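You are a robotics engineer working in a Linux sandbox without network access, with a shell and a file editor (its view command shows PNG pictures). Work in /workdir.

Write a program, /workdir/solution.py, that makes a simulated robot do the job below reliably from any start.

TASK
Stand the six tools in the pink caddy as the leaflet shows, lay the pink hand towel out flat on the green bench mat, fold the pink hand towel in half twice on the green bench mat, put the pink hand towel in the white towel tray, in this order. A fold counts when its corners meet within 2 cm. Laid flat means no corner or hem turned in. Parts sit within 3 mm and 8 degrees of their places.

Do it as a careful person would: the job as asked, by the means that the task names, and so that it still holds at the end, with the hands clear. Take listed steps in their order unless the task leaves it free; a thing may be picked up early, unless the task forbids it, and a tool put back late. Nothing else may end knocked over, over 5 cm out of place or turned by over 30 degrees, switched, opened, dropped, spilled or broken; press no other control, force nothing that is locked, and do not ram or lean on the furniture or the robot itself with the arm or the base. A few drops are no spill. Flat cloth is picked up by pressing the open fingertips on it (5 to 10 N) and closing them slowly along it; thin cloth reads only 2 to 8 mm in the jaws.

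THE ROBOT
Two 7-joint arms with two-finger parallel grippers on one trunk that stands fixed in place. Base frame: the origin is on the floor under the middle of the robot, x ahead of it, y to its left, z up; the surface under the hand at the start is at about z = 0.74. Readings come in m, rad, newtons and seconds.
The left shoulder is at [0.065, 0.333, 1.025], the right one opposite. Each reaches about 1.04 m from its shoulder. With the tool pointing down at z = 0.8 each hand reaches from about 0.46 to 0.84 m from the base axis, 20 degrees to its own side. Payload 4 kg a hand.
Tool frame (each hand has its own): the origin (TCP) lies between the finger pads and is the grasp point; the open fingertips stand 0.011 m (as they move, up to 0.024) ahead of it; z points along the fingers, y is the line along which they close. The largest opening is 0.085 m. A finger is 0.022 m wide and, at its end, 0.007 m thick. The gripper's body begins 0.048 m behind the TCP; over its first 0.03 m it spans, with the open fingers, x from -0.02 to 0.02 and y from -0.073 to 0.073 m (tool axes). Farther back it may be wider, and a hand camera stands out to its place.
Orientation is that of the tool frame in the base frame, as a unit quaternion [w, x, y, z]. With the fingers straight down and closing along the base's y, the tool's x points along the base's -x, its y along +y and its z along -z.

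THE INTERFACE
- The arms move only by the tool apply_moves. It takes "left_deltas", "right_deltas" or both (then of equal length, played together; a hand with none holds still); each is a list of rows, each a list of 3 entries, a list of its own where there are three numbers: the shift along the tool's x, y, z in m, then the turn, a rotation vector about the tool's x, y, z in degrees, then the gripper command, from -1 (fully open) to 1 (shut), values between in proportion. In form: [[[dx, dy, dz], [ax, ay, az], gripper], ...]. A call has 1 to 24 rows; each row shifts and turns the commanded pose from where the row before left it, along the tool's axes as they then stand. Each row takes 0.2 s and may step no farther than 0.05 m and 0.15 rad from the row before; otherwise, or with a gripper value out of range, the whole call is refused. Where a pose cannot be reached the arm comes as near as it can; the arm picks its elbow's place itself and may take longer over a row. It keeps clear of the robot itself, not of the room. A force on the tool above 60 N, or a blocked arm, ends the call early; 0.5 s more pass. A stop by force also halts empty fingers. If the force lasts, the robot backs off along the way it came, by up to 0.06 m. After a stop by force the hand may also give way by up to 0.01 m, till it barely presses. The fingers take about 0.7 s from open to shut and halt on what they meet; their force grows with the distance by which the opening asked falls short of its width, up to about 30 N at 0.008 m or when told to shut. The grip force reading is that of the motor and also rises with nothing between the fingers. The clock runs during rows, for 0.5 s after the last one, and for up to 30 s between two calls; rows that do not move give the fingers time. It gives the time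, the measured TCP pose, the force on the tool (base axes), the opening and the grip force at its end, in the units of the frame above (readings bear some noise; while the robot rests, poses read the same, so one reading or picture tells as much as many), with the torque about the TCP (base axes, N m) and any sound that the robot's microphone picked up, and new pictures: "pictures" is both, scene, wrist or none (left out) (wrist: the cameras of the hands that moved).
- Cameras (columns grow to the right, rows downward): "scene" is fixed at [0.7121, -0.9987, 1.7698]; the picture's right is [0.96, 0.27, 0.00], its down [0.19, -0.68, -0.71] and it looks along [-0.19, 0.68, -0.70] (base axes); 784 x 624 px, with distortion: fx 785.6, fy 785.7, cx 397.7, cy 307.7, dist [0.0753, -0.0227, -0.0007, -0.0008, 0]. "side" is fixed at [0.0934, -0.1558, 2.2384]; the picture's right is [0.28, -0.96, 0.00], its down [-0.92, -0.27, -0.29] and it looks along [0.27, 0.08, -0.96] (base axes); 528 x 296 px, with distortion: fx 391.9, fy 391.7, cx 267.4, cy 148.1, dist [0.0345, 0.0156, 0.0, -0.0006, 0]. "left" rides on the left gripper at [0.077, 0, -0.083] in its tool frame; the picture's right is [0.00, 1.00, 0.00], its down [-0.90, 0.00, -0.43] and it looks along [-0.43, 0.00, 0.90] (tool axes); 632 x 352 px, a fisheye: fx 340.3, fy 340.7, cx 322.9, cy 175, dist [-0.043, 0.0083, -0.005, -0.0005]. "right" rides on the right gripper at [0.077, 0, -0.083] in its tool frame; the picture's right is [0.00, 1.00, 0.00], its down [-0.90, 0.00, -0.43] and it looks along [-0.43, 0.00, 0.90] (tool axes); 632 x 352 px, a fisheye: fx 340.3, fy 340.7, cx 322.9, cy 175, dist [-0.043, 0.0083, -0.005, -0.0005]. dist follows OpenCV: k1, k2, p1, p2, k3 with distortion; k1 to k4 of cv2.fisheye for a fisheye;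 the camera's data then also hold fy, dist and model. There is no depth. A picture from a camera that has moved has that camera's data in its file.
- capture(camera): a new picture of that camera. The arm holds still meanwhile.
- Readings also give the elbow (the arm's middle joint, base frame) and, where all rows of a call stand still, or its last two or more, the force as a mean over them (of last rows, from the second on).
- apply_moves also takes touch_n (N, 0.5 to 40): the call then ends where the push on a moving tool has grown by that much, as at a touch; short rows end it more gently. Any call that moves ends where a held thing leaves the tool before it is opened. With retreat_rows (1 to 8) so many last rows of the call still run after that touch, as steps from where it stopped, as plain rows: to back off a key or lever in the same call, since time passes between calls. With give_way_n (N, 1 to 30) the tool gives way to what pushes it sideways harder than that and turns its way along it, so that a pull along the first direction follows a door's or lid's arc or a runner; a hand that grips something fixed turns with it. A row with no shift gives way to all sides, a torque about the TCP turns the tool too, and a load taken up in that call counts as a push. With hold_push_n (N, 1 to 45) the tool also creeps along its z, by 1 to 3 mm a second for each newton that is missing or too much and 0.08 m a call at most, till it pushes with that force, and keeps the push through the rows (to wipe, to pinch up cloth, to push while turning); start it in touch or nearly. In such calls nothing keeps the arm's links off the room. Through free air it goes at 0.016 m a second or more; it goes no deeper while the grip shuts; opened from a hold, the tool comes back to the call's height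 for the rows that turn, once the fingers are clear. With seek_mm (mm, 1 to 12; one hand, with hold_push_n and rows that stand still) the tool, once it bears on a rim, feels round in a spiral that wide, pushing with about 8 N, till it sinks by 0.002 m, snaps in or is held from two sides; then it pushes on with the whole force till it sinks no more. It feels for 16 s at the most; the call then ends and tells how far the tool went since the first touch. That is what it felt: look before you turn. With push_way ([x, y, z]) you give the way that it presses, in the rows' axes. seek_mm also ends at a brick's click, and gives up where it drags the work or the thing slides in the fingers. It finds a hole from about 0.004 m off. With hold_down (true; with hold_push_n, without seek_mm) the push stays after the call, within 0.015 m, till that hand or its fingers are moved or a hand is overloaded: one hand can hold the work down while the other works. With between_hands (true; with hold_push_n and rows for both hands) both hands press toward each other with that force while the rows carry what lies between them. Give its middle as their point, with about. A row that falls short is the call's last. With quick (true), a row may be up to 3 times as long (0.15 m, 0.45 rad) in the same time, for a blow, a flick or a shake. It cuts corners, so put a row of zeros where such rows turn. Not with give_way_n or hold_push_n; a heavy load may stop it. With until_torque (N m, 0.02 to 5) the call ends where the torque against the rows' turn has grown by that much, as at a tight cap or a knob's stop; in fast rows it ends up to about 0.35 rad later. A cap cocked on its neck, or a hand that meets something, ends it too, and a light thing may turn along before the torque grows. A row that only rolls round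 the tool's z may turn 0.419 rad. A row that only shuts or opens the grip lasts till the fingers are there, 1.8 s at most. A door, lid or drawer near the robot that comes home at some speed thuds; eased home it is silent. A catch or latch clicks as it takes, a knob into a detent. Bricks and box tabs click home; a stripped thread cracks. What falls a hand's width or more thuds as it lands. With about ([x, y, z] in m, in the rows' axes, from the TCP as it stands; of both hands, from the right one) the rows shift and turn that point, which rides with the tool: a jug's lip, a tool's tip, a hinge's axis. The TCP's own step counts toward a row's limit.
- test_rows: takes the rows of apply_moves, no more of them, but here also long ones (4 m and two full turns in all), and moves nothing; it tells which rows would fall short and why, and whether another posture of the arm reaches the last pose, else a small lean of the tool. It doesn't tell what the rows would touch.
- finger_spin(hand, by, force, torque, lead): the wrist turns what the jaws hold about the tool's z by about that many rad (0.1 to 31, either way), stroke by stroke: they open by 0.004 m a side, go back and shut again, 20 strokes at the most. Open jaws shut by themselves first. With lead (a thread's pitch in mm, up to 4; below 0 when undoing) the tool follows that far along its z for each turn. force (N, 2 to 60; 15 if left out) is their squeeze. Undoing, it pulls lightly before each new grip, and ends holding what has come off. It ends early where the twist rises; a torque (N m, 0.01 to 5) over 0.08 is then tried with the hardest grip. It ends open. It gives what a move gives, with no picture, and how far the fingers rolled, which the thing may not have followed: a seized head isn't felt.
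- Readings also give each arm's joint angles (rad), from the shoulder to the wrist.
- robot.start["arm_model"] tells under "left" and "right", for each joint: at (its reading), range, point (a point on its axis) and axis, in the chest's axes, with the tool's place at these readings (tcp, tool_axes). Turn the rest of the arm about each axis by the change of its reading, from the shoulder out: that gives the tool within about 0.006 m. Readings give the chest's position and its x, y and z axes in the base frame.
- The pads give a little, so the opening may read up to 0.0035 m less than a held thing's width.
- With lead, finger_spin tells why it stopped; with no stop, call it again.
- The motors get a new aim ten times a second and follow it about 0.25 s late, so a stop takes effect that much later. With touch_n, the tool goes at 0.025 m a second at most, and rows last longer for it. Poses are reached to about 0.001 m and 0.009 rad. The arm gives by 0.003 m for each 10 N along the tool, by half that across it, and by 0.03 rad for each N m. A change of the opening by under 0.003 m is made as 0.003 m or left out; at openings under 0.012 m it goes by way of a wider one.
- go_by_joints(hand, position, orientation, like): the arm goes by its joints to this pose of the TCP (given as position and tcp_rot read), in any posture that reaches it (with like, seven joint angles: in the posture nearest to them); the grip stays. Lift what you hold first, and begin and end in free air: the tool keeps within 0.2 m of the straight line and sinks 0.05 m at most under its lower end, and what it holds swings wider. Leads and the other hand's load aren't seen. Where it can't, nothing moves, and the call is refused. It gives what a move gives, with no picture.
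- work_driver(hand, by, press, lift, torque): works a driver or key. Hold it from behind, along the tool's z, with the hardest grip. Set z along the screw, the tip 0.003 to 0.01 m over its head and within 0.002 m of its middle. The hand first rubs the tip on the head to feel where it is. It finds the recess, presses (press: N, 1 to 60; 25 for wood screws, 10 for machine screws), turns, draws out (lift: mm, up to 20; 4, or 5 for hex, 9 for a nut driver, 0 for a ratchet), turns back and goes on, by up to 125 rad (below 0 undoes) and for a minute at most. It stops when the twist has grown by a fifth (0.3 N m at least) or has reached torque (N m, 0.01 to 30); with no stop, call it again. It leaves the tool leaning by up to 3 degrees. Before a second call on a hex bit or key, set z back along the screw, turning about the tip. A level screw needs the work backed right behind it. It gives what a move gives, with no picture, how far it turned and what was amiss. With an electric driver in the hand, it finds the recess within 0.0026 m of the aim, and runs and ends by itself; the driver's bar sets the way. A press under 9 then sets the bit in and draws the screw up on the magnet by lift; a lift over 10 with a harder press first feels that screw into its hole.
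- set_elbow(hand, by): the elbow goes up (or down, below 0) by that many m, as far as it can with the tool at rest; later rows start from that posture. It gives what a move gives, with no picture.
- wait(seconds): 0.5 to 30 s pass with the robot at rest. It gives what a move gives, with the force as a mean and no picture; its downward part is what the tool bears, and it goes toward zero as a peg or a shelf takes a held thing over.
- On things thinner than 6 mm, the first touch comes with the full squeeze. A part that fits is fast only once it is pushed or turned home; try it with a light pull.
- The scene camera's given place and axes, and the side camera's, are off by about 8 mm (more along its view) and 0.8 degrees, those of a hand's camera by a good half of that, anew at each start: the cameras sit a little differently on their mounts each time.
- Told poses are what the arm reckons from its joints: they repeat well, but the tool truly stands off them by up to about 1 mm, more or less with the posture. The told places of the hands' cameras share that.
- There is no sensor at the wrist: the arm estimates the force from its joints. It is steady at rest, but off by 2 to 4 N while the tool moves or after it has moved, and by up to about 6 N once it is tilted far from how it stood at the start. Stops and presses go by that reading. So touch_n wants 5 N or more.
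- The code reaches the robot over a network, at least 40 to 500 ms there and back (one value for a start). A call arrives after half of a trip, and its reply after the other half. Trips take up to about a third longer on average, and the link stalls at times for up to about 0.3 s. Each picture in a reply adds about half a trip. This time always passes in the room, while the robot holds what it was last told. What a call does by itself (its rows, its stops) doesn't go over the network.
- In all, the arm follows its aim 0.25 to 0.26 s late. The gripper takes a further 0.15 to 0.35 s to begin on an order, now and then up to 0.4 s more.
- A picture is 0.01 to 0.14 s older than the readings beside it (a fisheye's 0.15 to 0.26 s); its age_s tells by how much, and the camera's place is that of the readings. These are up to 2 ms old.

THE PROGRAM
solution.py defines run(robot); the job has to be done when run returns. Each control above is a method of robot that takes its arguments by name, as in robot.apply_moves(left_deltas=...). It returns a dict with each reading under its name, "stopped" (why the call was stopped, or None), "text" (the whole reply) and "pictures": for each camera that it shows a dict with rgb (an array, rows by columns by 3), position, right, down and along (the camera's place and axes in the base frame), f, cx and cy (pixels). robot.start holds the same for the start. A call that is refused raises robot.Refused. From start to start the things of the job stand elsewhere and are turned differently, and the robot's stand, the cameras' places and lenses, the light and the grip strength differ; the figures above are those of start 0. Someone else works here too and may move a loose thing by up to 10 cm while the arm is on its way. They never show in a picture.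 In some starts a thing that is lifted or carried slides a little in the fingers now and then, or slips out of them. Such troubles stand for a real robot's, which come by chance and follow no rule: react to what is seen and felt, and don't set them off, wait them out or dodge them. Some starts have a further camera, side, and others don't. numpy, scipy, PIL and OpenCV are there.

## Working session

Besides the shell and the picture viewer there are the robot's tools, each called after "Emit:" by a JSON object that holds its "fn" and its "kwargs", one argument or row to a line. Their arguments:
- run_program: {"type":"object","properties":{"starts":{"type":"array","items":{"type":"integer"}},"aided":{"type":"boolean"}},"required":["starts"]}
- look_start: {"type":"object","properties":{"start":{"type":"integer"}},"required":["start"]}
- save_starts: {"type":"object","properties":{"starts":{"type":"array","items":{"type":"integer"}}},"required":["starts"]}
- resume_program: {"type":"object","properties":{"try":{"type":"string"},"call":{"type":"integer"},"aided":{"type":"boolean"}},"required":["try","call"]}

Start 0 reads:
time: 0.0
left_position: [0.4406, 0.3183, 1.0531]
left_tcp_rot: [0.0, 0.0, 1.0, 0.0]
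left_contact_force: [0.0, 0.0, 0.0]
left_moment: [0.0, 0.0, 0.0]
left_gripper_width: 0.0851
left_finger_force: 0.1
left_joint angles: [1.014, 0.377, 1.381, 1.663, -0.375, 1.415, -2.728]
left_elbow: [0.154, 0.1991, 1.414]
right_position: [0.434, -0.1512, 1.066]
right_tcp_rot: [0.0, 0.0, 1.0, 0.0]
right_contact_force: [0.0, 0.0, 0.0]
right_moment: [0.0, 0.0, 0.0]
right_gripper_width: 0.0851
right_finger_force: 0.0
right_joint angles: [-0.089, 0.337, -0.749, 1.482, 0.23, 1.412, 2.475]
right_elbow: [0.1942, -0.3491, 1.423]
chest position: [-0.0, 0.0001, 1.0247]
chest axes: [[1.0, 0.0, 0.0], [0.0, 1.0, 0.0], [0.0, 0.0, 1.0]]
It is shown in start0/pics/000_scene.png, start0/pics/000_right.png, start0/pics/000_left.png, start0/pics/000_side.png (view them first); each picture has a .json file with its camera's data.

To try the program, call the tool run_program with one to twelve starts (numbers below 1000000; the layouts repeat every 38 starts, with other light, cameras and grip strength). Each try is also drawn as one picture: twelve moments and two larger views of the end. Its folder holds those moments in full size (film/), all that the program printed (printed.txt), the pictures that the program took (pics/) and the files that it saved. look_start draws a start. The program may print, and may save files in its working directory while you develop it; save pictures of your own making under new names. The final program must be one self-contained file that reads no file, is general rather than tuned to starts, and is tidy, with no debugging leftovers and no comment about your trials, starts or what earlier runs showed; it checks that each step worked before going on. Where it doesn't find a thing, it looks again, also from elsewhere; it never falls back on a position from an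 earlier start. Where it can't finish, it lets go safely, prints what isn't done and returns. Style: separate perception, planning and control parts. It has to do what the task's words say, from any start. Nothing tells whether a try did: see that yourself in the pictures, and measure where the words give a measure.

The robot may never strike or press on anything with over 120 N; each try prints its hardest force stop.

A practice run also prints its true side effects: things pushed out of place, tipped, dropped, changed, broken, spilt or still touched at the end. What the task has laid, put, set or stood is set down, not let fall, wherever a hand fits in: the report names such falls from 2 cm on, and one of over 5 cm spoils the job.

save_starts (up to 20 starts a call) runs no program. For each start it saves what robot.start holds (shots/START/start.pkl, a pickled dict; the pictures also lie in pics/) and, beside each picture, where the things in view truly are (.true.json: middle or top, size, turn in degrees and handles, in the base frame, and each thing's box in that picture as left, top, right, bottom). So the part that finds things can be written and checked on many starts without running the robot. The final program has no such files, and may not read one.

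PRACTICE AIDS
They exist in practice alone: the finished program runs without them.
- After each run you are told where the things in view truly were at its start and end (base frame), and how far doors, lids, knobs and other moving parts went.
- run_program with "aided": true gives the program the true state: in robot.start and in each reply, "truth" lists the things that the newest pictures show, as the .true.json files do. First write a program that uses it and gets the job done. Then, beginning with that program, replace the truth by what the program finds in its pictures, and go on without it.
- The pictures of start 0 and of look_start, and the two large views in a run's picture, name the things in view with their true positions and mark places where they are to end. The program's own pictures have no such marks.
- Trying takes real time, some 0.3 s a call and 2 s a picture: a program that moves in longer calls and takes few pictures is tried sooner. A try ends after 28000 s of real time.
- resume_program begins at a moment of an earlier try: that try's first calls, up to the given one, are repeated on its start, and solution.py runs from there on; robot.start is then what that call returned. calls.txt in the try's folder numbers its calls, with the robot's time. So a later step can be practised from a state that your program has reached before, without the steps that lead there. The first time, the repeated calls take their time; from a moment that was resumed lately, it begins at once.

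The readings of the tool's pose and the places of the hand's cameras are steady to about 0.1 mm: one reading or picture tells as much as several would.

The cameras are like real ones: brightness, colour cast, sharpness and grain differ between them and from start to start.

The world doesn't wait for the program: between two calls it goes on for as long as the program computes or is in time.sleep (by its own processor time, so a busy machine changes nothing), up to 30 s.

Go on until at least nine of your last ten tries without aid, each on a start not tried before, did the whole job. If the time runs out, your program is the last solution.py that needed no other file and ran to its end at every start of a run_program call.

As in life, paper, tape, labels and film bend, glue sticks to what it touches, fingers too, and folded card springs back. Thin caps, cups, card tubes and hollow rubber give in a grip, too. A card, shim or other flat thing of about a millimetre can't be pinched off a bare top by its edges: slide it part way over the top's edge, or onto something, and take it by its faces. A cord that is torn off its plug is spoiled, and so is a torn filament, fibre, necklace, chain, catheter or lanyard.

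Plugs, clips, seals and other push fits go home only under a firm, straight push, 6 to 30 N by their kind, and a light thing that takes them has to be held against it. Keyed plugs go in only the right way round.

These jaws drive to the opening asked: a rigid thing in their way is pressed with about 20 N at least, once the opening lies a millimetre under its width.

```bash
cd /workdir; ls -laR . | head -50; nproc; free -g; python3 -c "import cv2, numpy, scipy; print(cv2.__version__, numpy.__version__, scipy.__version__)"; python3 --version; pip list 2>/dev/null
```

```text
.:
total 16
drwxr-xr-x  4 agent agent 4096 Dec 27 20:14 .
drwxr-xr-x 22 root  root  4096 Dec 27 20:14 ..
drwxr-xr-x  2 agent agent 4096 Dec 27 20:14 pics
drwxr-xr-x  3 agent agent 4096 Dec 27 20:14 start0

./pics:
total 8
drwxr-xr-x 2 agent agent 4096 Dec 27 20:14 .
drwxr-xr-x 4 agent agent 4096 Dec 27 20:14 ..

./start0:
total 12
drwxr-xr-x 3 agent agent 4096 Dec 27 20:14 .
drwxr-xr-x 4 agent agent 4096 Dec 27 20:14 ..
drwxr-xr-x 2 agent agent 4096 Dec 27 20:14 pics

./start0/pics:
total 1440
drwxr-xr-x 2 agent agent   4096 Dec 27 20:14 .
drwxr-xr-x 3 agent agent   4096 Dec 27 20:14 ..
-rw-r--r-- 1 agent agent    272 Jan  1  1970 000_left.json
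-rw-r--r-- 1 agent agent 296260 Jan  1  1970 000_left.png
-rw-r--r-- 1 agent agent    273 Jan  1  1970 000_right.json
-rw-r--r-- 1 agent agent 341245 Jan  1  1970 000_right.png
-rw-r--r-- 1 agent agent    278 Jan  1  1970 000_scene.json
-rw-r--r-- 1 agent agent 566084 Jan  1  1970 000_scene.png
-rw-r--r-- 1 agent agent    274 Jan  1  1970 000_side.json
-rw-r--r-- 1 agent agent 235729 Jan  1  1970 000_side.png
2
               total        used        free      shared  buff/cache   available
Mem:               3           0           3           0           0           3
Swap:              0           0           0
4.12.0 2.3.5 1.16.1
Python 3.13.15
```

View /workdir/start0/pics/000_scene.png

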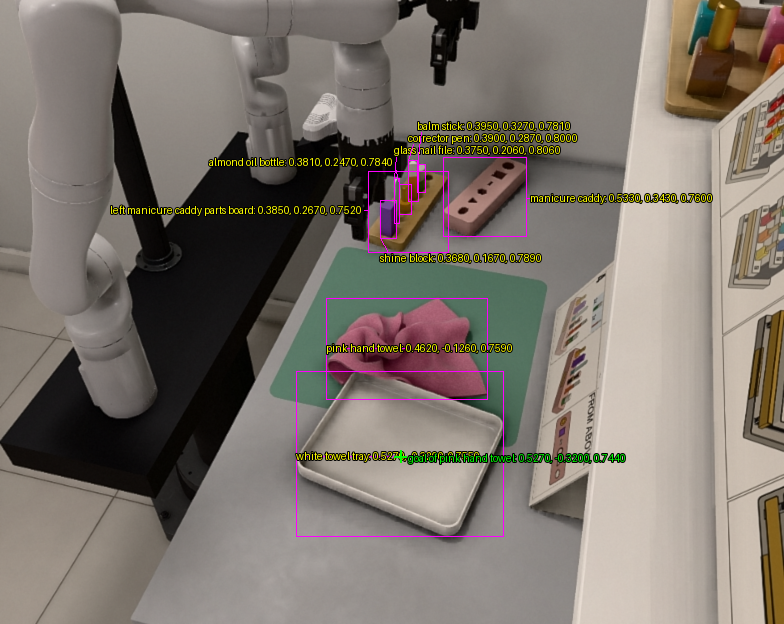

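View /workdir/start0/pics/000_right.png

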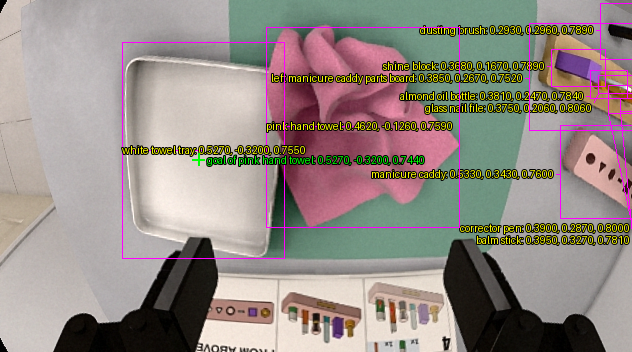

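View /workdir/start0/pics/000_left.png

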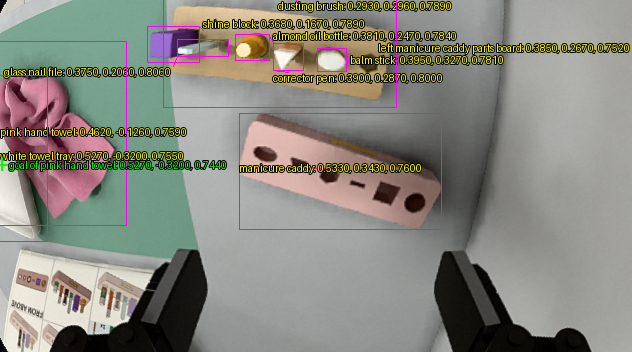

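View /workdir/start0/pics/000_side.png

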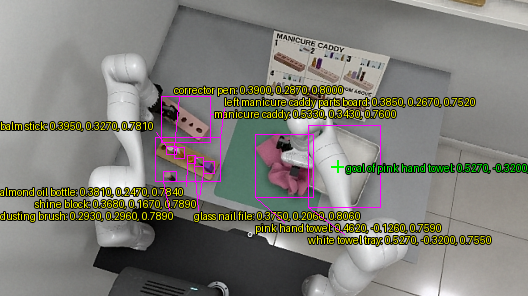

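Emit:
{"fn": "save_starts", "kwargs": {
  "starts": [0,1,2,3,4,5,6,7,8,9,10,11,12,13,14,15,16,17,18,19]
}}

```text
shots/0: start.pkl, pics/000_scene.true.json, pics/000_right.true.json, pics/000_left.true.json, pics/000_side.true.json
shots/1: start.pkl, pics/000_scene.true.json, pics/000_right.true.json, pics/000_left.true.json, pics/000_side.true.json
shots/2: start.pkl, pics/000_scene.true.json, pics/000_right.true.json, pics/000_left.true.json, pics/000_side.true.json
shots/3: start.pkl, pics/000_scene.true.json, pics/000_right.true.json, pics/000_left.true.json, pics/000_side.true.json
shots/4: start.pkl, pics/000_scene.true.json, pics/000_right.true.json, pics/000_left.true.json, pics/000_side.true.json
shots/5: start.pkl, pics/000_scene.true.json, pics/000_right.true.json, pics/000_left.true.json, pics/000_side.true.json
shots/6: start.pkl, pics/000_scene.true.json, pics/000_right.true.json, pics/000_left.true.json, pics/000_side.true.json
shots/7: start.pkl, pics/000_scene.true.json, pics/000_right.true.json, pics/000_left.true.json, pics/000_side.true.json
shots/8: start.pkl, pics/000_scene.true.json, pics/000_right.true.json, pics/000_left.true.json, pics/000_side.true.json
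shots/9: start.pkl, pics/000_scene.true.json, pics/000_right.true.json, pics/000_left.true.json, pics/000_side.true.json
shots/10: start.pkl, pics/000_scene.true.json, pics/000_right.true.json, pics/000_left.true.json, pics/000_side.true.json
shots/11: start.pkl, pics/000_scene.true.json, pics/000_right.true.json, pics/000_left.true.json, pics/000_side.true.json
shots/12: start.pkl, pics/000_scene.true.json, pics/000_right.true.json, pics/000_left.true.json, pics/000_side.true.json
shots/13: start.pkl, pics/000_scene.true.json, pics/000_right.true.json, pics/000_left.true.json, pics/000_side.true.json
shots/14: start.pkl, pics/000_scene.true.json, pics/000_right.true.json, pics/000_left.true.json, pics/000_side.true.json
shots/15: start.pkl, pics/000_scene.true.json, pics/000_right.true.json, pics/000_left.true.json, pics/000_side.true.json
shots/16: start.pkl, pics/000_scene.true.json, pics/000_right.true.json, pics/000_left.true.json, pics/000_side.true.json
shots/17: start.pkl, pics/000_scene.true.json, pics/000_right.true.json, pics/000_left.true.json, pics/000_side.true.json
shots/18: start.pkl, pics/000_scene.true.json, pics/000_right.true.json, pics/000_left.true.json, pics/000_side.true.json
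shots/19: start.pkl, pics/000_scene.true.json, pics/000_right.true.json, pics/000_left.true.json, pics/000_side.true.json
```

```bash
cd /workdir; cat start0/pics/*.json; ls -R shots | head -40
```

```text
{"position": [0.3635, 0.3185, 1.1368], "right": [-0.0004, 1.0, 0.0017], "down": [0.9027, -0.0003, 0.4302], "along": [0.4302, 0.0017, -0.9027], "f": 340.3, "cx": 322.9, "cy": 175.0, "fy": 340.7, "dist": [-0.043, 0.0083, -0.005, -0.0005], "model": "fisheye", "age_s": 0.241}{"position": [0.3578, -0.1527, 1.1487], "right": [-0.0011, 1.0, 0.0026], "down": [0.9024, -0.0001, 0.4309], "along": [0.4309, 0.0029, -0.9024], "f": 340.3, "cx": 322.9, "cy": 175.0, "fy": 340.7, "dist": [-0.043, 0.0083, -0.005, -0.0005], "model": "fisheye", "age_s": 0.223}{"position": [0.7121, -0.9987, 1.7698], "right": [0.9635, 0.2678, 0.0], "down": [0.1886, -0.6786, -0.7099], "along": [-0.1901, 0.6839, -0.7043], "f": 785.6, "cx": 397.7, "cy": 307.7, "fy": 785.7, "dist": [0.0753, -0.0227, -0.0007, -0.0008, 0], "model": "radial", "age_s": 0.103}{"position": [0.0934, -0.1558, 2.2384], "right": [0.2809, -0.9597, 0.0], "down": [-0.9196, -0.2691, -0.2861], "along": [0.2746, 0.0804, -0.9582], "f": 391.9, "cx": 267.4, "cy": 148.1, "fy": 391.7, "dist": [0.0345, 0.0156, 0.0, -0.0006, 0], "model": "radial", "age_s": 0.108}shots:
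0
1
10
11
12
13
14
15
16
17
18
19
2
3
4
5
6
7
8
9

shots/0:
pics
start.pkl

shots/0/pics:
000_left.json
000_left.png
000_left.true.json
000_right.json
000_right.png
000_right.true.json
000_scene.json
000_scene.png
000_scene.true.json
000_side.json
000_side.png
000_side.true.json
```

```bash
cd /workdir; cat shots/0/pics/000_scene.true.json; echo; cat shots/0/pics/000_left.true.json; echo; python3 -c "
import pickle
d=pickle.load(open('shots/0/start.pkl','rb'))
for k,v in d.items():
    if k=='pictures':
        for c,p in v.items(): print(c,{a:(b.shape if a=='rgb' else b) for a,b in p.items()})
    else: print(k,':',v)
"
```

```text
{"time_s": 0.0, "things": [{"name": "manicure caddy", "centre": [0.533, 0.343, 0.76], "size": [0.24, 0.07, 0.04], "yaw": -109.0, "tilt": 0, "foot_top_z": [0.74, 0.78], "box": [443, 157, 526, 236]}, {"name": "almond oil bottle", "centre": [0.381, 0.247, 0.784], "size": [0.026, 0.026, 0.08], "yaw": -99.0, "tilt": 0, "foot_top_z": [0.744, 0.824], "box": [399, 184, 411, 214]}, {"name": "shine block", "centre": [0.368, 0.167, 0.789], "size": [0.024, 0.024, 0.09], "yaw": -99.0, "tilt": 0, "foot_top_z": [0.744, 0.834], "box": [380, 200, 396, 238]}, {"name": "glass nail file", "centre": [0.375, 0.206, 0.806], "size": [0.016, 0.004, 0.125], "yaw": -99.0, "tilt": 0, "foot_top_z": [0.744, 0.869], "box": [394, 178, 399, 223]}, {"name": "dusting brush", "centre": [0.293, 0.296, 0.789], "size": [0.027, 0.027, 0.099], "yaw": 137.0, "tilt": 0, "foot_top_z": [0.74, 0.839]}, {"name": "corrector pen", "centre": [0.39, 0.287, 0.8], "size": [0.018, 0.016, 0.112], "yaw": -99.0, "tilt": 0, "foot_top_z": [0.744, 0.856], "box": [408, 160, 418, 201]}, {"name": "balm stick", "centre": [0.395, 0.327, 0.781], "size": [0.026, 0.016, 0.074], "yaw": -99.0, "tilt": 0, "foot_top_z":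 [0.744, 0.818], "box": [417, 164, 425, 192]}, {"name": "pink hand towel", "centre": [0.462, -0.126, 0.759], "corners": [[0.384, -0.079, 0.759], [0.394, -0.217, 0.743], [0.635, -0.175, 0.743], [0.504, 0.025, 0.745]], "top_z": 0.805, "own_corners": [[0.44, -0.096, 0.743], [0.394, -0.217, 0.743], [0.635, -0.175, 0.743], [0.504, 0.025, 0.745]], "lies_open": 0.44, "box": [326, 298, 487, 399]}, {"name": "green bench mat", "top": [0.488, -0.07, 0.74], "size": [0.4, 0.42], "yaw": -90.0}, {"name": "towel tray", "top": [0.527, -0.32, 0.744], "size": [0.209, 0.259], "yaw": -100.0}, {"name": "left manicure caddy parts board", "centre": [0.385, 0.267, 0.752], "size": [0.246, 0.08, 0.024], "yaw": -99.0, "tilt": 0, "foot_top_z": [0.74, 0.764], "box": [368, 171, 448, 252]}, {"name": "white towel tray", "centre": [0.527, -0.32, 0.755], "size": [0.215, 0.265, 0.03], "yaw": -100.0, "tilt": 0, "foot_top_z": [0.74, 0.77], "box": [296, 371, 503, 536]}]}
{"time_s": 0.0, "things": [{"name": "manicure caddy", "centre": [0.533, 0.343, 0.76], "size": [0.24, 0.07, 0.04], "yaw": -109.0, "tilt": 0, "foot_top_z": [0.74, 0.78], "box": [239, 113, 441, 229]}, {"name": "almond oil bottle", "centre": [0.381, 0.247, 0.784], "size": [0.026, 0.026, 0.08], "yaw": -99.0, "tilt": 0, "foot_top_z": [0.744, 0.824], "box": [235, 34, 269, 60]}, {"name": "shine block", "centre": [0.368, 0.167, 0.789], "size": [0.024, 0.024, 0.09], "yaw": -99.0, "tilt": 0, "foot_top_z": [0.744, 0.834], "box": [147, 26, 199, 62]}, {"name": "glass nail file", "centre": [0.375, 0.206, 0.806], "size": [0.016, 0.004, 0.125], "yaw": -99.0, "tilt": 0, "foot_top_z": [0.744, 0.869], "box": [177, 39, 228, 56]}, {"name": "dusting brush", "centre": [0.293, 0.296, 0.789], "size": [0.027, 0.027, 0.099], "yaw": 137.0, "tilt": 0, "foot_top_z": [0.74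, 0.839], "box": [278, -62, 314, -21]}, {"name": "corrector pen", "centre": [0.39, 0.287, 0.8], "size": [0.018, 0.016, 0.112], "yaw": -99.0, "tilt": 0, "foot_top_z": [0.744, 0.856], "box": [273, 43, 303, 70]}, {"name": "balm stick", "centre": [0.395, 0.327, 0.781], "size": [0.026, 0.016, 0.074], "yaw": -99.0, "tilt": 0, "foot_top_z": [0.744, 0.818], "box": [317, 48, 346, 71]}, {"name": "pink hand towel", "centre": [0.462, -0.126, 0.759], "corners": [[0.384, -0.079, 0.759], [0.394, -0.217, 0.743], [0.635, -0.175, 0.743], [0.504, 0.025, 0.745]], "top_z": 0.805, "own_corners": [[0.44, -0.096, 0.743], [0.394, -0.217, 0.743], [0.635, -0.175, 0.743], [0.504, 0.025, 0.745]], "lies_open": 0.44, "box": [-12, 41, 126, 225]}, {"name": "green bench mat", "top": [0.488, -0.07, 0.74], "size": [0.4, 0.42], "yaw": -90.0}, {"name": "towel tray", "top": [0.527, -0.32, 0.744], "size": [0.209, 0.259], "yaw": -100.0}, {"name": "left manicure caddy parts board", "centre": [0.385, 0.267, 0.752], "size": [0.246, 0.08, 0.024], "yaw": -99.0, "tilt": 0, "foot_top_z": [0.74, 0.764], "box": [163, -3, 396, 107]}, {"name": "white towel tray", "centre": [0.527, -0.32, 0.755], "size": [0.215, 0.265, 0.03], "yaw": -100.0, "tilt": 0, "foot_top_z": [0.74, 0.77], "box": [-40, 75, 47, 241]}]}
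stopped : None
text : time: 0.0
left_position: [0.4406, 0.3183, 1.0531]
left_tcp_rot: [0.0, 0.0, 1.0, 0.0]
left_contact_force: [0.0, 0.0, 0.0]
left_moment: [0.0, 0.0, 0.0]
left_gripper_width: 0.0851
left_finger_force: 0.1
left_joint angles: [1.014, 0.377, 1.381, 1.663, -0.375, 1.415, -2.728]
left_elbow: [0.154, 0.1991, 1.414]
right_position: [0.434, -0.1512, 1.066]
right_tcp_rot: [0.0, 0.0, 1.0, 0.0]
right_contact_force: [0.0, 0.0, 0.0]
right_moment: [0.0, 0.0, 0.0]
right_gripper_width: 0.0851
right_finger_force: 0.0
right_joint angles: [-0.089, 0.337, -0.749, 1.482, 0.23, 1.412, 2.475]
right_elbow: [0.1942, -0.3491, 1.423]
chest position: [-0.0, 0.0001, 1.0247]
chest axes: [[1.0, 0.0, 0.0], [0.0, 1.0, 0.0], [0.0, 0.0, 1.0]]
time : 0.0
left_position : [0.4406, 0.3183, 1.0531]
left_tcp_rot : [0.0, 0.0, 1.0, 0.0]
left_contact_force : [0.0, 0.0, 0.0]
left_moment : [0.0, 0.0, 0.0]
left_gripper_width : 0.0851
left_finger_force : 0.1
left_joint angles : [1.014, 0.377, 1.381, 1.663, -0.375, 1.415, -2.728]
left_elbow : [0.154, 0.1991, 1.414]
right_position : [0.434, -0.1512, 1.066]
right_tcp_rot : [0.0, 0.0, 1.0, 0.0]
right_contact_force : [0.0, 0.0, 0.0]
right_moment : [0.0, 0.0, 0.0]
right_gripper_width : 0.0851
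right_finger_force : 0.0
right_joint angles : [-0.089, 0.337, -0.749, 1.482, 0.23, 1.412, 2.475]
right_elbow : [0.1942, -0.3491, 1.423]
chest position : [-0.0, 0.0001, 1.0247]
chest axes : [[1.0, 0.0, 0.0], [0.0, 1.0, 0.0], [0.0, 0.0, 1.0]]
scene {'position': array([ 0.7121, -0.9987,  1.7698]), 'right': array([0.9635, 0.2678, 0.    ]), 'down': array([ 0.1886, -0.6786, -0.7099]), 'along': array([-0.1901,  0.6839, -0.7043]), 'f': 785.6, 'cx': 397.7, 'cy': 307.7, 'fy': 785.7, 'dist': array([ 0.0753, -0.0227, -0.0007, -0.0008,  0.    ]), 'model': 'radial', 'age_s': 0.103, 'rgb': (624, 784, 3)}
right {'position': array([ 0.3578, -0.1527,  1.1487]), 'right': array([-0.0011,  1.    ,  0.0026]), 'down': array([ 9.024e-01, -1.000e-04,  4.309e-01]), 'along': array([ 0.4309,  0.0029, -0.9024]), 'f': 340.3, 'cx': 322.9, 'cy': 175.0, 'fy': 340.7, 'dist': array([-0.043 ,  0.0083, -0.005 , -0.0005]), 'model': 'fisheye', 'age_s': 0.223, 'rgb': (352, 632, 3)}
left {'position': array([0.3635, 0.3185, 1.1368]), 'right': array([-4.0e-04,  1.0e+00,  1.7e-03]), 'down': array([ 9.027e-01, -3.000e-04,  4.302e-01]), 'along': array([ 0.4302,  0.0017, -0.9027]), 'f': 340.3, 'cx': 322.9, 'cy': 175.0, 'fy': 340.7, 'dist': array([-0.043 ,  0.0083, -0.005 , -0.0005]), 'model': 'fisheye', 'age_s': 0.241, 'rgb': (352, 632, 3)}
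side {'position': array([ 0.0934, -0.1558,  2.2384]), 'right': array([ 0.2809, -0.9597,  0.    ]), 'down': array([-0.9196, -0.2691, -0.2861]), 'along': array([ 0.2746,  0.0804, -0.9582]), 'f': 391.9, 'cx': 267.4, 'cy': 148.1, 'fy': 391.7, 'dist': array([ 0.0345,  0.0156,  0.    , -0.0006,  0.    ]), 'model': 'radial', 'age_s': 0.108, 'rgb': (296, 528, 3)}
arm_model : {'left': {'at': [1.01369, 0.37699, 1.38056, 1.6633, -0.3749, 1.41476, -2.72743], 'range': [[-3.05433, 3.05433], [-2.19911, 2.19911], [-3.05433, 3.05433], [0.03491, 2.53073], [-3.05433, 3.05433], [-2.04204, 2.04204], [-3.05433, 3.05433]], 'point': [[0.06, 0.33, -0.1284], [0.0646, 0.3328, 0.0], [0.1109, 0.2705, 0.1956], [0.1539, 0.1992, 0.3889], [0.3445, 0.2764, 0.3542], [0.4404, 0.3183, 0.3378], [0.4405, 0.3181, 0.1703]], 'axis': [[0.0, 0.0, -1.0], [0.8488, 0.5288, 0.0], [0.1947, -0.3125, 0.9298], [-0.3223, 0.8749, 0.3615], [0.9045, 0.3973, -0.1552], [-0.4022, 0.9155, -0.0002], [0.0002, -0.0001, -1.0]], 'slides': [False, False, False, False, False, False, False], 'tcp': [0.4405, 0.3181, 0.0283], 'tool_axes': [[-1.0, 0.0002, -0.0002], [0.0002, 1.0, -0.0001], [0.0002, -0.0001, -1.0]]}, 'right': {'at': [-0.08901, 0.33685, -0.74875, 1.48109, 0.22986, 1.41249, 2.47418], 'range': [[-3.05433, 3.05433], [-2.19911, 2.19911], [-3.05433, 3.05433], [0.03491, 2.53073], [-3.05433, 3.05433], [-2.04204, 2.04204], [-3.05433, 3.05433]], 'point': [[0.06, -0.33, -0.1284], [0.0595, -0.3354, 0.0], [0.1282, -0.3479, 0.1986], [0.1938, -0.349, 0.3985], [0.3518, -0.2166, 0.3673], [0.4339, -0.1517, 0.3507], [0.4339, -0.1514, 0.1833]], 'axis': [[0.0, 0.0, 1.0], [0.0888, 0.996, 0.0], [-0.3293, 0.0294, -0.9438], [-0.5748, 0.7867, 0.225], [-0.7756, -0.6115, 0.1566], [-0.6191, 0.7853, 0.0], [-0.0009, -0.0006, 1.0]], 'slides': [False, False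, False, False, False, False, False], 'tcp': [0.434, -0.1513, 0.0412], 'tool_axes': [[-1.0, -0.0003, -0.0009], [-0.0003, 1.0, 0.0006], [0.0009, 0.0006, -1.0]]}}
```

Emit:
{"fn": "save_starts", "kwargs": {
  "starts": [20,21,22,23,24,25,26,27]
}}

```text
shots/20: start.pkl, pics/000_scene.true.json, pics/000_right.true.json, pics/000_left.true.json, pics/000_side.true.json
shots/21: start.pkl, pics/000_scene.true.json, pics/000_right.true.json, pics/000_left.true.json, pics/000_side.true.json
shots/22: start.pkl, pics/000_scene.true.json, pics/000_right.true.json, pics/000_left.true.json, pics/000_side.true.json
shots/23: start.pkl, pics/000_scene.true.json, pics/000_right.true.json, pics/000_left.true.json, pics/000_side.true.json
shots/24: start.pkl, pics/000_scene.true.json, pics/000_right.true.json, pics/000_left.true.json, pics/000_side.true.json
shots/25: start.pkl, pics/000_scene.true.json, pics/000_right.true.json, pics/000_left.true.json, pics/000_side.true.json
shots/26: start.pkl, pics/000_scene.true.json, pics/000_right.true.json, pics/000_left.true.json, pics/000_side.true.json
shots/27: start.pkl, pics/000_scene.true.json, pics/000_right.true.json, pics/000_left.true.json, pics/000_side.true.json
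```

```bash
cd /workdir; mkdir -p dev view; cat > dev/mont.py <<'E'
import pickle,cv2,numpy as np,sys
def load(s): return pickle.load(open(f'/workdir/shots/{s}/start.pkl','rb'))
def mont(ims,cols):
    h=max(i.shape[0] for i in ims); w=max(i.shape[1] for i in ims)
    rows=(len(ims)+cols-1)//cols
    M=np.zeros((rows*h,cols*w,3),np.uint8)
    for k,i in enumerate(ims):
        M[k//cols*h:k//cols*h+i.shape[0],k%cols*w:k%cols*w+i.shape[1]]=i
    return M
if __name__=='__main__':
    for g in range(0,28,6):
        ims=[]
        for s in range(g,min(g+6,28)):
            d=load(s); im=d['pictures']['scene']['rgb'][...,::-1].copy()
            cv2.putText(im,str(s),(10,30),0,1,(0,255,255),2); ims.append(cv2.resize(im,None,fx=.8,fy=.8,interpolation=cv2.INTER_AREA))
        cv2.imwrite(f'/workdir/view/scenes{g}.png',mont(ims,3))
E
python3 dev/mont.py
python3 - <<'E'
import json,pickle,glob,numpy as np
for s in range(28):
    d=pickle.load(open(f'shots/{s}/start.pkl','rb'))
    T={}
    for f in glob.glob(f'shots/{s}/pics/*.true.json'):
        for t in json.load(open(f))['things']: T[t['name']]=t
    print('==',s,list(d['pictures']),d['left_position'],d['right_position'],d['chest position'],d['pictures']['scene']['position'],d['pictures']['scene']['f'],d['pictures']['left']['f'],d['pictures']['left']['rgb'].shape)
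    for n,t in T.items():
        if 'towel'==n.split()[-1]: print('   ',n,t['centre'],t['own_corners'],t['top_z'],t['lies_open'])
        else: print('   ',n,t.get('centre',t.get('top')),t['size'],t['yaw'],t.get('tilt'))
    if s>7: break
E
```

```text
== 0 ['scene', 'right', 'left', 'side'] [0.4406, 0.3183, 1.0531] [0.434, -0.1512, 1.066] [-0.0, 0.0001, 1.0247] [ 0.7121 -0.9987  1.7698] 785.6 340.3 (352, 632, 3)
    manicure caddy [0.533, 0.343, 0.76] [0.24, 0.07, 0.04] -109.0 0
    almond oil bottle [0.381, 0.247, 0.784] [0.026, 0.026, 0.08] -99.0 0
    shine block [0.368, 0.167, 0.789] [0.024, 0.024, 0.09] -99.0 0
    glass nail file [0.375, 0.206, 0.806] [0.016, 0.004, 0.125] -99.0 0
    dusting brush [0.293, 0.296, 0.789] [0.027, 0.027, 0.099] 137.0 0
    corrector pen [0.39, 0.287, 0.8] [0.018, 0.016, 0.112] -99.0 0
    balm stick [0.395, 0.327, 0.781] [0.026, 0.016, 0.074] -99.0 0
    pink hand towel [0.462, -0.126, 0.759] [[0.44, -0.096, 0.743], [0.394, -0.217, 0.743], [0.635, -0.175, 0.743], [0.504, 0.025, 0.745]] 0.805 0.44
    green bench mat [0.488, -0.07, 0.74] [0.4, 0.42] -90.0 None
    towel tray [0.527, -0.32, 0.744] [0.209, 0.259] -100.0 None
    left manicure caddy parts board [0.385, 0.267, 0.752] [0.246, 0.08, 0.024] -99.0 0
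    white towel tray [0.527, -0.32, 0.755] [0.215, 0.265, 0.03] -100.0 0
== 1 ['scene', 'right', 'left', 'side'] [0.5118, 0.1821, 1.027] [0.5166, -0.1682, 1.0097] [0.0001, 0.0001, 1.0248] [ 0.1224 -0.805   1.4   ] 833.2 340.3 (352, 632, 3)
    manicure caddy [0.704, 0.212, 0.76] [0.24, 0.07, 0.04] -62.0 0
    almond oil bottle [0.503, 0.072, 0.78] [0.026, 0.026, 0.08] 151.0 0
    shine block [0.565, 0.293, 0.785] [0.024, 0.024, 0.09] -59.0 0
    glass nail file [0.508, 0.148, 0.806] [0.016, 0.004, 0.125] -90.0 0
    dusting brush [0.449, 0.173, 0.789] [0.027, 0.027, 0.099] 29.0 0
    corrector pen [0.509, 0.23, 0.8] [0.018, 0.016, 0.112] -90.0 0
    balm stick [0.508, 0.27, 0.781] [0.026, 0.016, 0.074] -90.0 0
    pink hand towel [0.581, -0.135, 0.756] [[0.567, -0.107, 0.743], [0.521, -0.209, 0.743], [0.729, -0.183, 0.743], [0.679, 0.009, 0.745]] 0.803 0.47
    green bench mat [0.638, -0.12, 0.74] [0.4, 0.42] -90.0 None
    towel tray [0.624, -0.375, 0.744] [0.209, 0.259] -110.0 None
    left manicure caddy parts board [0.508, 0.21, 0.752] [0.246, 0.08, 0.024] -90.0 0
    white towel tray [0.624, -0.375, 0.755] [0.215, 0.265, 0.03] -110.0 0
== 2 ['scene', 'right', 'left', 'side'] [0.4059, 0.2158, 1.1007] [0.5289, -0.1235, 1.0074] [-0.0001, 0.0, 1.0249] [ 0.7927 -0.5698  1.7111] 512.7 340.3 (352, 632, 3)
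    manicure caddy [0.634, 0.36, 0.76] [0.24, 0.07, 0.04] 92.0 0
    almond oil bottle [0.563, 0.181, 0.78] [0.026, 0.026, 0.08] 1.0 0
    shine block [0.45, 0.292, 0.785] [0.024, 0.024, 0.09] 38.0 0
    glass nail file [0.508, 0.248, 0.806] [0.016, 0.004, 0.125] -90.0 0
    dusting brush [0.558, 0.289, 0.789] [0.027, 0.027, 0.099] 0.0 0
    corrector pen [0.509, 0.33, 0.8] [0.018, 0.016, 0.112] -90.0 0
    balm stick [0.508, 0.37, 0.781] [0.026, 0.016, 0.074] -90.0 0
    pink hand towel [0.6, -0.009, 0.756] [[0.589, 0.02, 0.743], [0.533, -0.082, 0.743], [0.734, -0.068, 0.743], [0.705, 0.129, 0.745]] 0.803 0.44
    green bench mat [0.638, -0.02, 0.74] [0.4, 0.42] -90.0 None
    towel tray [0.631, -0.383, 0.744] [0.209, 0.259] -94.0 None
    left manicure caddy parts board [0.508, 0.31, 0.752] [0.246, 0.08, 0.024] -90.0 0
    white towel tray [0.631, -0.383, 0.755] [0.215, 0.265, 0.03] -94.0 0
== 3 ['scene', 'right', 'left', 'side'] [0.4844, 0.2455, 1.0585] [0.4998, -0.2119, 1.0526] [0.0, 0.0, 1.0247] [ 0.0822 -0.8004  1.4201] 793.1 340.3 (352, 632, 3)
    manicure caddy [0.706, 0.182, 0.76] [0.24, 0.07, 0.04] 149.0 0
    almond oil bottle [0.453, 0.327, 0.78] [0.026, 0.026, 0.08] 55.0 0
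    shine block [0.527, 0.119, 0.789] [0.024, 0.024, 0.09] -86.0 0
    glass nail file [0.524, 0.159, 0.806] [0.016, 0.004, 0.125] -86.0 0
    dusting brush [0.563, 0.326, 0.789] [0.027, 0.027, 0.099] 120.0 0
    corrector pen [0.52, 0.241, 0.8] [0.018, 0.016, 0.112] -86.0 0
    balm stick [0.516, 0.281, 0.781] [0.026, 0.016, 0.074] -86.0 0
    pink hand towel [0.632, -0.148, 0.756] [[0.62, -0.109, 0.743], [0.563, -0.224, 0.743], [0.741, -0.284, 0.743], [0.751, -0.019, 0.746]] 0.804 0.49
    green bench mat [0.638, -0.12, 0.74] [0.4, 0.42] -90.0 None
    towel tray [0.656, -0.426, 0.744] [0.209, 0.259] -115.0 None
    left manicure caddy parts board [0.52, 0.221, 0.752] [0.246, 0.08, 0.024] -86.0 0
    white towel tray [0.656, -0.426, 0.755] [0.215, 0.265, 0.03] -115.0 0
== 4 ['scene', 'right', 'left', 'side'] [0.4926, 0.4334, 1.0547] [0.3759, -0.0126, 1.0305] [0.0002, 0.0001, 1.0249] [ 0.1584 -0.884   1.6632] 833.2 340.3 (352, 632, 3)
    manicure caddy [0.609, 0.422, 0.76] [0.24, 0.07, 0.04] 173.0 0
    almond oil bottle [0.35, 0.253, 0.78] [0.026, 0.026, 0.08] -128.0 0
    shine block [0.427, 0.246, 0.789] [0.024, 0.024, 0.09] -87.0 0
    glass nail file [0.425, 0.286, 0.806] [0.016, 0.004, 0.125] -87.0 0
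    dusting brush [0.417, 0.451, 0.793] [0.027, 0.027, 0.099] -87.0 0
    corrector pen [0.422, 0.368, 0.8] [0.018, 0.016, 0.112] -87.0 0
    balm stick [0.419, 0.408, 0.781] [0.026, 0.016, 0.074] -87.0 0
    pink hand towel [0.513, -0.022, 0.759] [[0.512, 0.018, 0.743], [0.422, -0.074, 0.743], [0.625, -0.108, 0.743], [0.646, 0.084, 0.744]] 0.806 0.4
    green bench mat [0.538, 0.03, 0.74] [0.4, 0.42] -90.0 None
    towel tray [0.492, -0.213, 0.744] [0.209, 0.259] -98.0 None
    left manicure caddy parts board [0.422, 0.348, 0.752] [0.246, 0.08, 0.024] -87.0 0
    white towel tray [0.492, -0.213, 0.755] [0.215, 0.265, 0.03] -98.0 0
== 5 ['scene', 'right', 'left', 'side'] [0.4207, 0.1857, 1.0833] [0.4297, -0.1652, 1.0887] [-0.0, 0.0, 1.0248] [ 0.4538 -0.9248  1.8225] 811.7 340.3 (352, 632, 3)
    manicure caddy [0.732, 0.298, 0.76] [0.24, 0.07, 0.04] 70.0 0
    almond oil bottle [0.576, 0.391, 0.78] [0.026, 0.026, 0.08] -121.0 0
    shine block [0.502, 0.172, 0.785] [0.024, 0.024, 0.09] -177.0 0
    glass nail file [0.571, 0.16, 0.806] [0.016, 0.004, 0.125] -92.0 0
    dusting brush [0.578, 0.325, 0.793] [0.027, 0.027, 0.099] -92.0 0
    corrector pen [0.576, 0.242, 0.8] [0.018, 0.016, 0.112] -92.0 0
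    balm stick [0.576, 0.282, 0.781] [0.026, 0.016, 0.074] -92.0 0
    pink hand towel [0.614, -0.074, 0.759] [[0.59, -0.046, 0.743], [0.582, -0.171, 0.743], [0.776, -0.061, 0.743], [0.604, 0.065, 0.765]] 0.802 0.38
    green bench mat [0.688, -0.07, 0.74] [0.4, 0.42] -90.0 None
    towel tray [0.65, -0.36, 0.744] [0.209, 0.259] -91.0 None
    left manicure caddy parts board [0.574, 0.222, 0.752] [0.246, 0.08, 0.024] -92.0 0
== 6 ['scene', 'right', 'left', 'side'] [0.4363, 0.1441, 1.0867] [0.5047, -0.1993, 1.0171] [0.0, -0.0, 1.0249] [ 0.8273 -0.7898  1.5318] 536.9 340.3 (352, 632, 3)
    manicure caddy [0.671, 0.234, 0.76] [0.24, 0.07, 0.04] 93.0 0
    almond oil bottle [0.482, 0.196, 0.784] [0.026, 0.026, 0.08] -99.0 0
    shine block [0.525, 0.085, 0.785] [0.024, 0.024, 0.09] 136.0 0
    glass nail file [0.476, 0.155, 0.806] [0.016, 0.004, 0.125] -99.0 0
    dusting brush [0.56, 0.175, 0.789] [0.027, 0.027, 0.099] 121.0 0
    corrector pen [0.49, 0.236, 0.8] [0.018, 0.016, 0.112] -99.0 0
    balm stick [0.495, 0.276, 0.781] [0.026, 0.016, 0.074] -99.0 0
    pink hand towel [0.63, -0.191, 0.758] [[0.618, -0.17, 0.743], [0.57, -0.269, 0.744], [0.768, -0.222, 0.743], [0.676, -0.076, 0.758]] 0.802 0.38
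    green bench mat [0.638, -0.12, 0.74] [0.4, 0.42] -90.0 None
    towel tray [0.626, -0.44, 0.744] [0.209, 0.259] -91.0 None
    left manicure caddy parts board [0.486, 0.217, 0.752] [0.246, 0.08, 0.024] -99.0 0
    white towel tray [0.626, -0.44, 0.755] [0.215, 0.265, 0.03] -91.0 0
== 7 ['scene', 'right', 'left', 'side'] [0.4113, 0.3565, 1.0841] [0.3765, 0.0067, 1.0309] [-0.0001, 0.0001, 1.0249] [ 0.3726 -0.4528  1.6744] 580.2 340.3 (352, 632, 3)
    manicure caddy [0.675, 0.449, 0.76] [0.24, 0.07, 0.04] -104.0 0
    almond oil bottle [0.449, 0.415, 0.78] [0.026, 0.026, 0.08] -90.0 0
    shine block [0.452, 0.342, 0.785] [0.024, 0.024, 0.09] 103.0 0
    glass nail file [0.508, 0.348, 0.806] [0.016, 0.004, 0.125] -90.0 0
    dusting brush [0.56, 0.452, 0.789] [0.027, 0.027, 0.099] 18.0 0
    corrector pen [0.509, 0.43, 0.8] [0.018, 0.016, 0.112] -90.0 0
    balm stick [0.508, 0.47, 0.781] [0.026, 0.016, 0.074] -90.0 0
    pink hand towel [0.617, 0.053, 0.758] [[0.597, 0.086, 0.743], [0.569, -0.037, 0.743], [0.775, 0.042, 0.743], [0.624, 0.177, 0.746]] 0.797 0.36
    green bench mat [0.638, 0.08, 0.74] [0.4, 0.42] -90.0 None
    towel tray [0.659, -0.255, 0.744] [0.209, 0.259] -98.0 None
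    left manicure caddy parts board [0.508, 0.41, 0.752] [0.246, 0.08, 0.024] -90.0 0
== 8 ['scene', 'right', 'left', 'side'] [0.4471, 0.3095, 1.0956] [0.4452, -0.1173, 1.0712] [-0.0, -0.0001, 1.0246] [ 0.6603 -0.847   1.4218] 551.0 340.3 (352, 632, 3)
    manicure caddy [0.575, 0.276, 0.76] [0.24, 0.07, 0.04] 84.0 0
    almond oil bottle [0.408, 0.289, 0.784] [0.026, 0.026, 0.08] -90.0 0
    shine block [0.355, 0.313, 0.785] [0.024, 0.024, 0.09] 0.0 0
    glass nail file [0.408, 0.248, 0.806] [0.016, 0.004, 0.125] -90.0 0
    dusting brush [0.467, 0.341, 0.789] [0.027, 0.027, 0.099] -90.0 0
    corrector pen [0.409, 0.33, 0.8] [0.018, 0.016, 0.112] -90.0 0
    balm stick [0.408, 0.37, 0.781] [0.026, 0.016, 0.074] -90.0 0
    pink hand towel [0.475, -0.088, 0.76] [[0.477, -0.051, 0.743], [0.402, -0.155, 0.743], [0.6, -0.199, 0.743], [0.529, 0.027, 0.757]] 0.809 0.38
    green bench mat [0.538, -0.02, 0.74] [0.4, 0.42] -90.0 None
    towel tray [0.532, -0.347, 0.744] [0.209, 0.259] -68.0 None
    left manicure caddy parts board [0.408, 0.31, 0.752] [0.246, 0.08, 0.024] -90.0 0
    white towel tray [0.532, -0.347, 0.755] [0.215, 0.265, 0.03] -68.0 0
```

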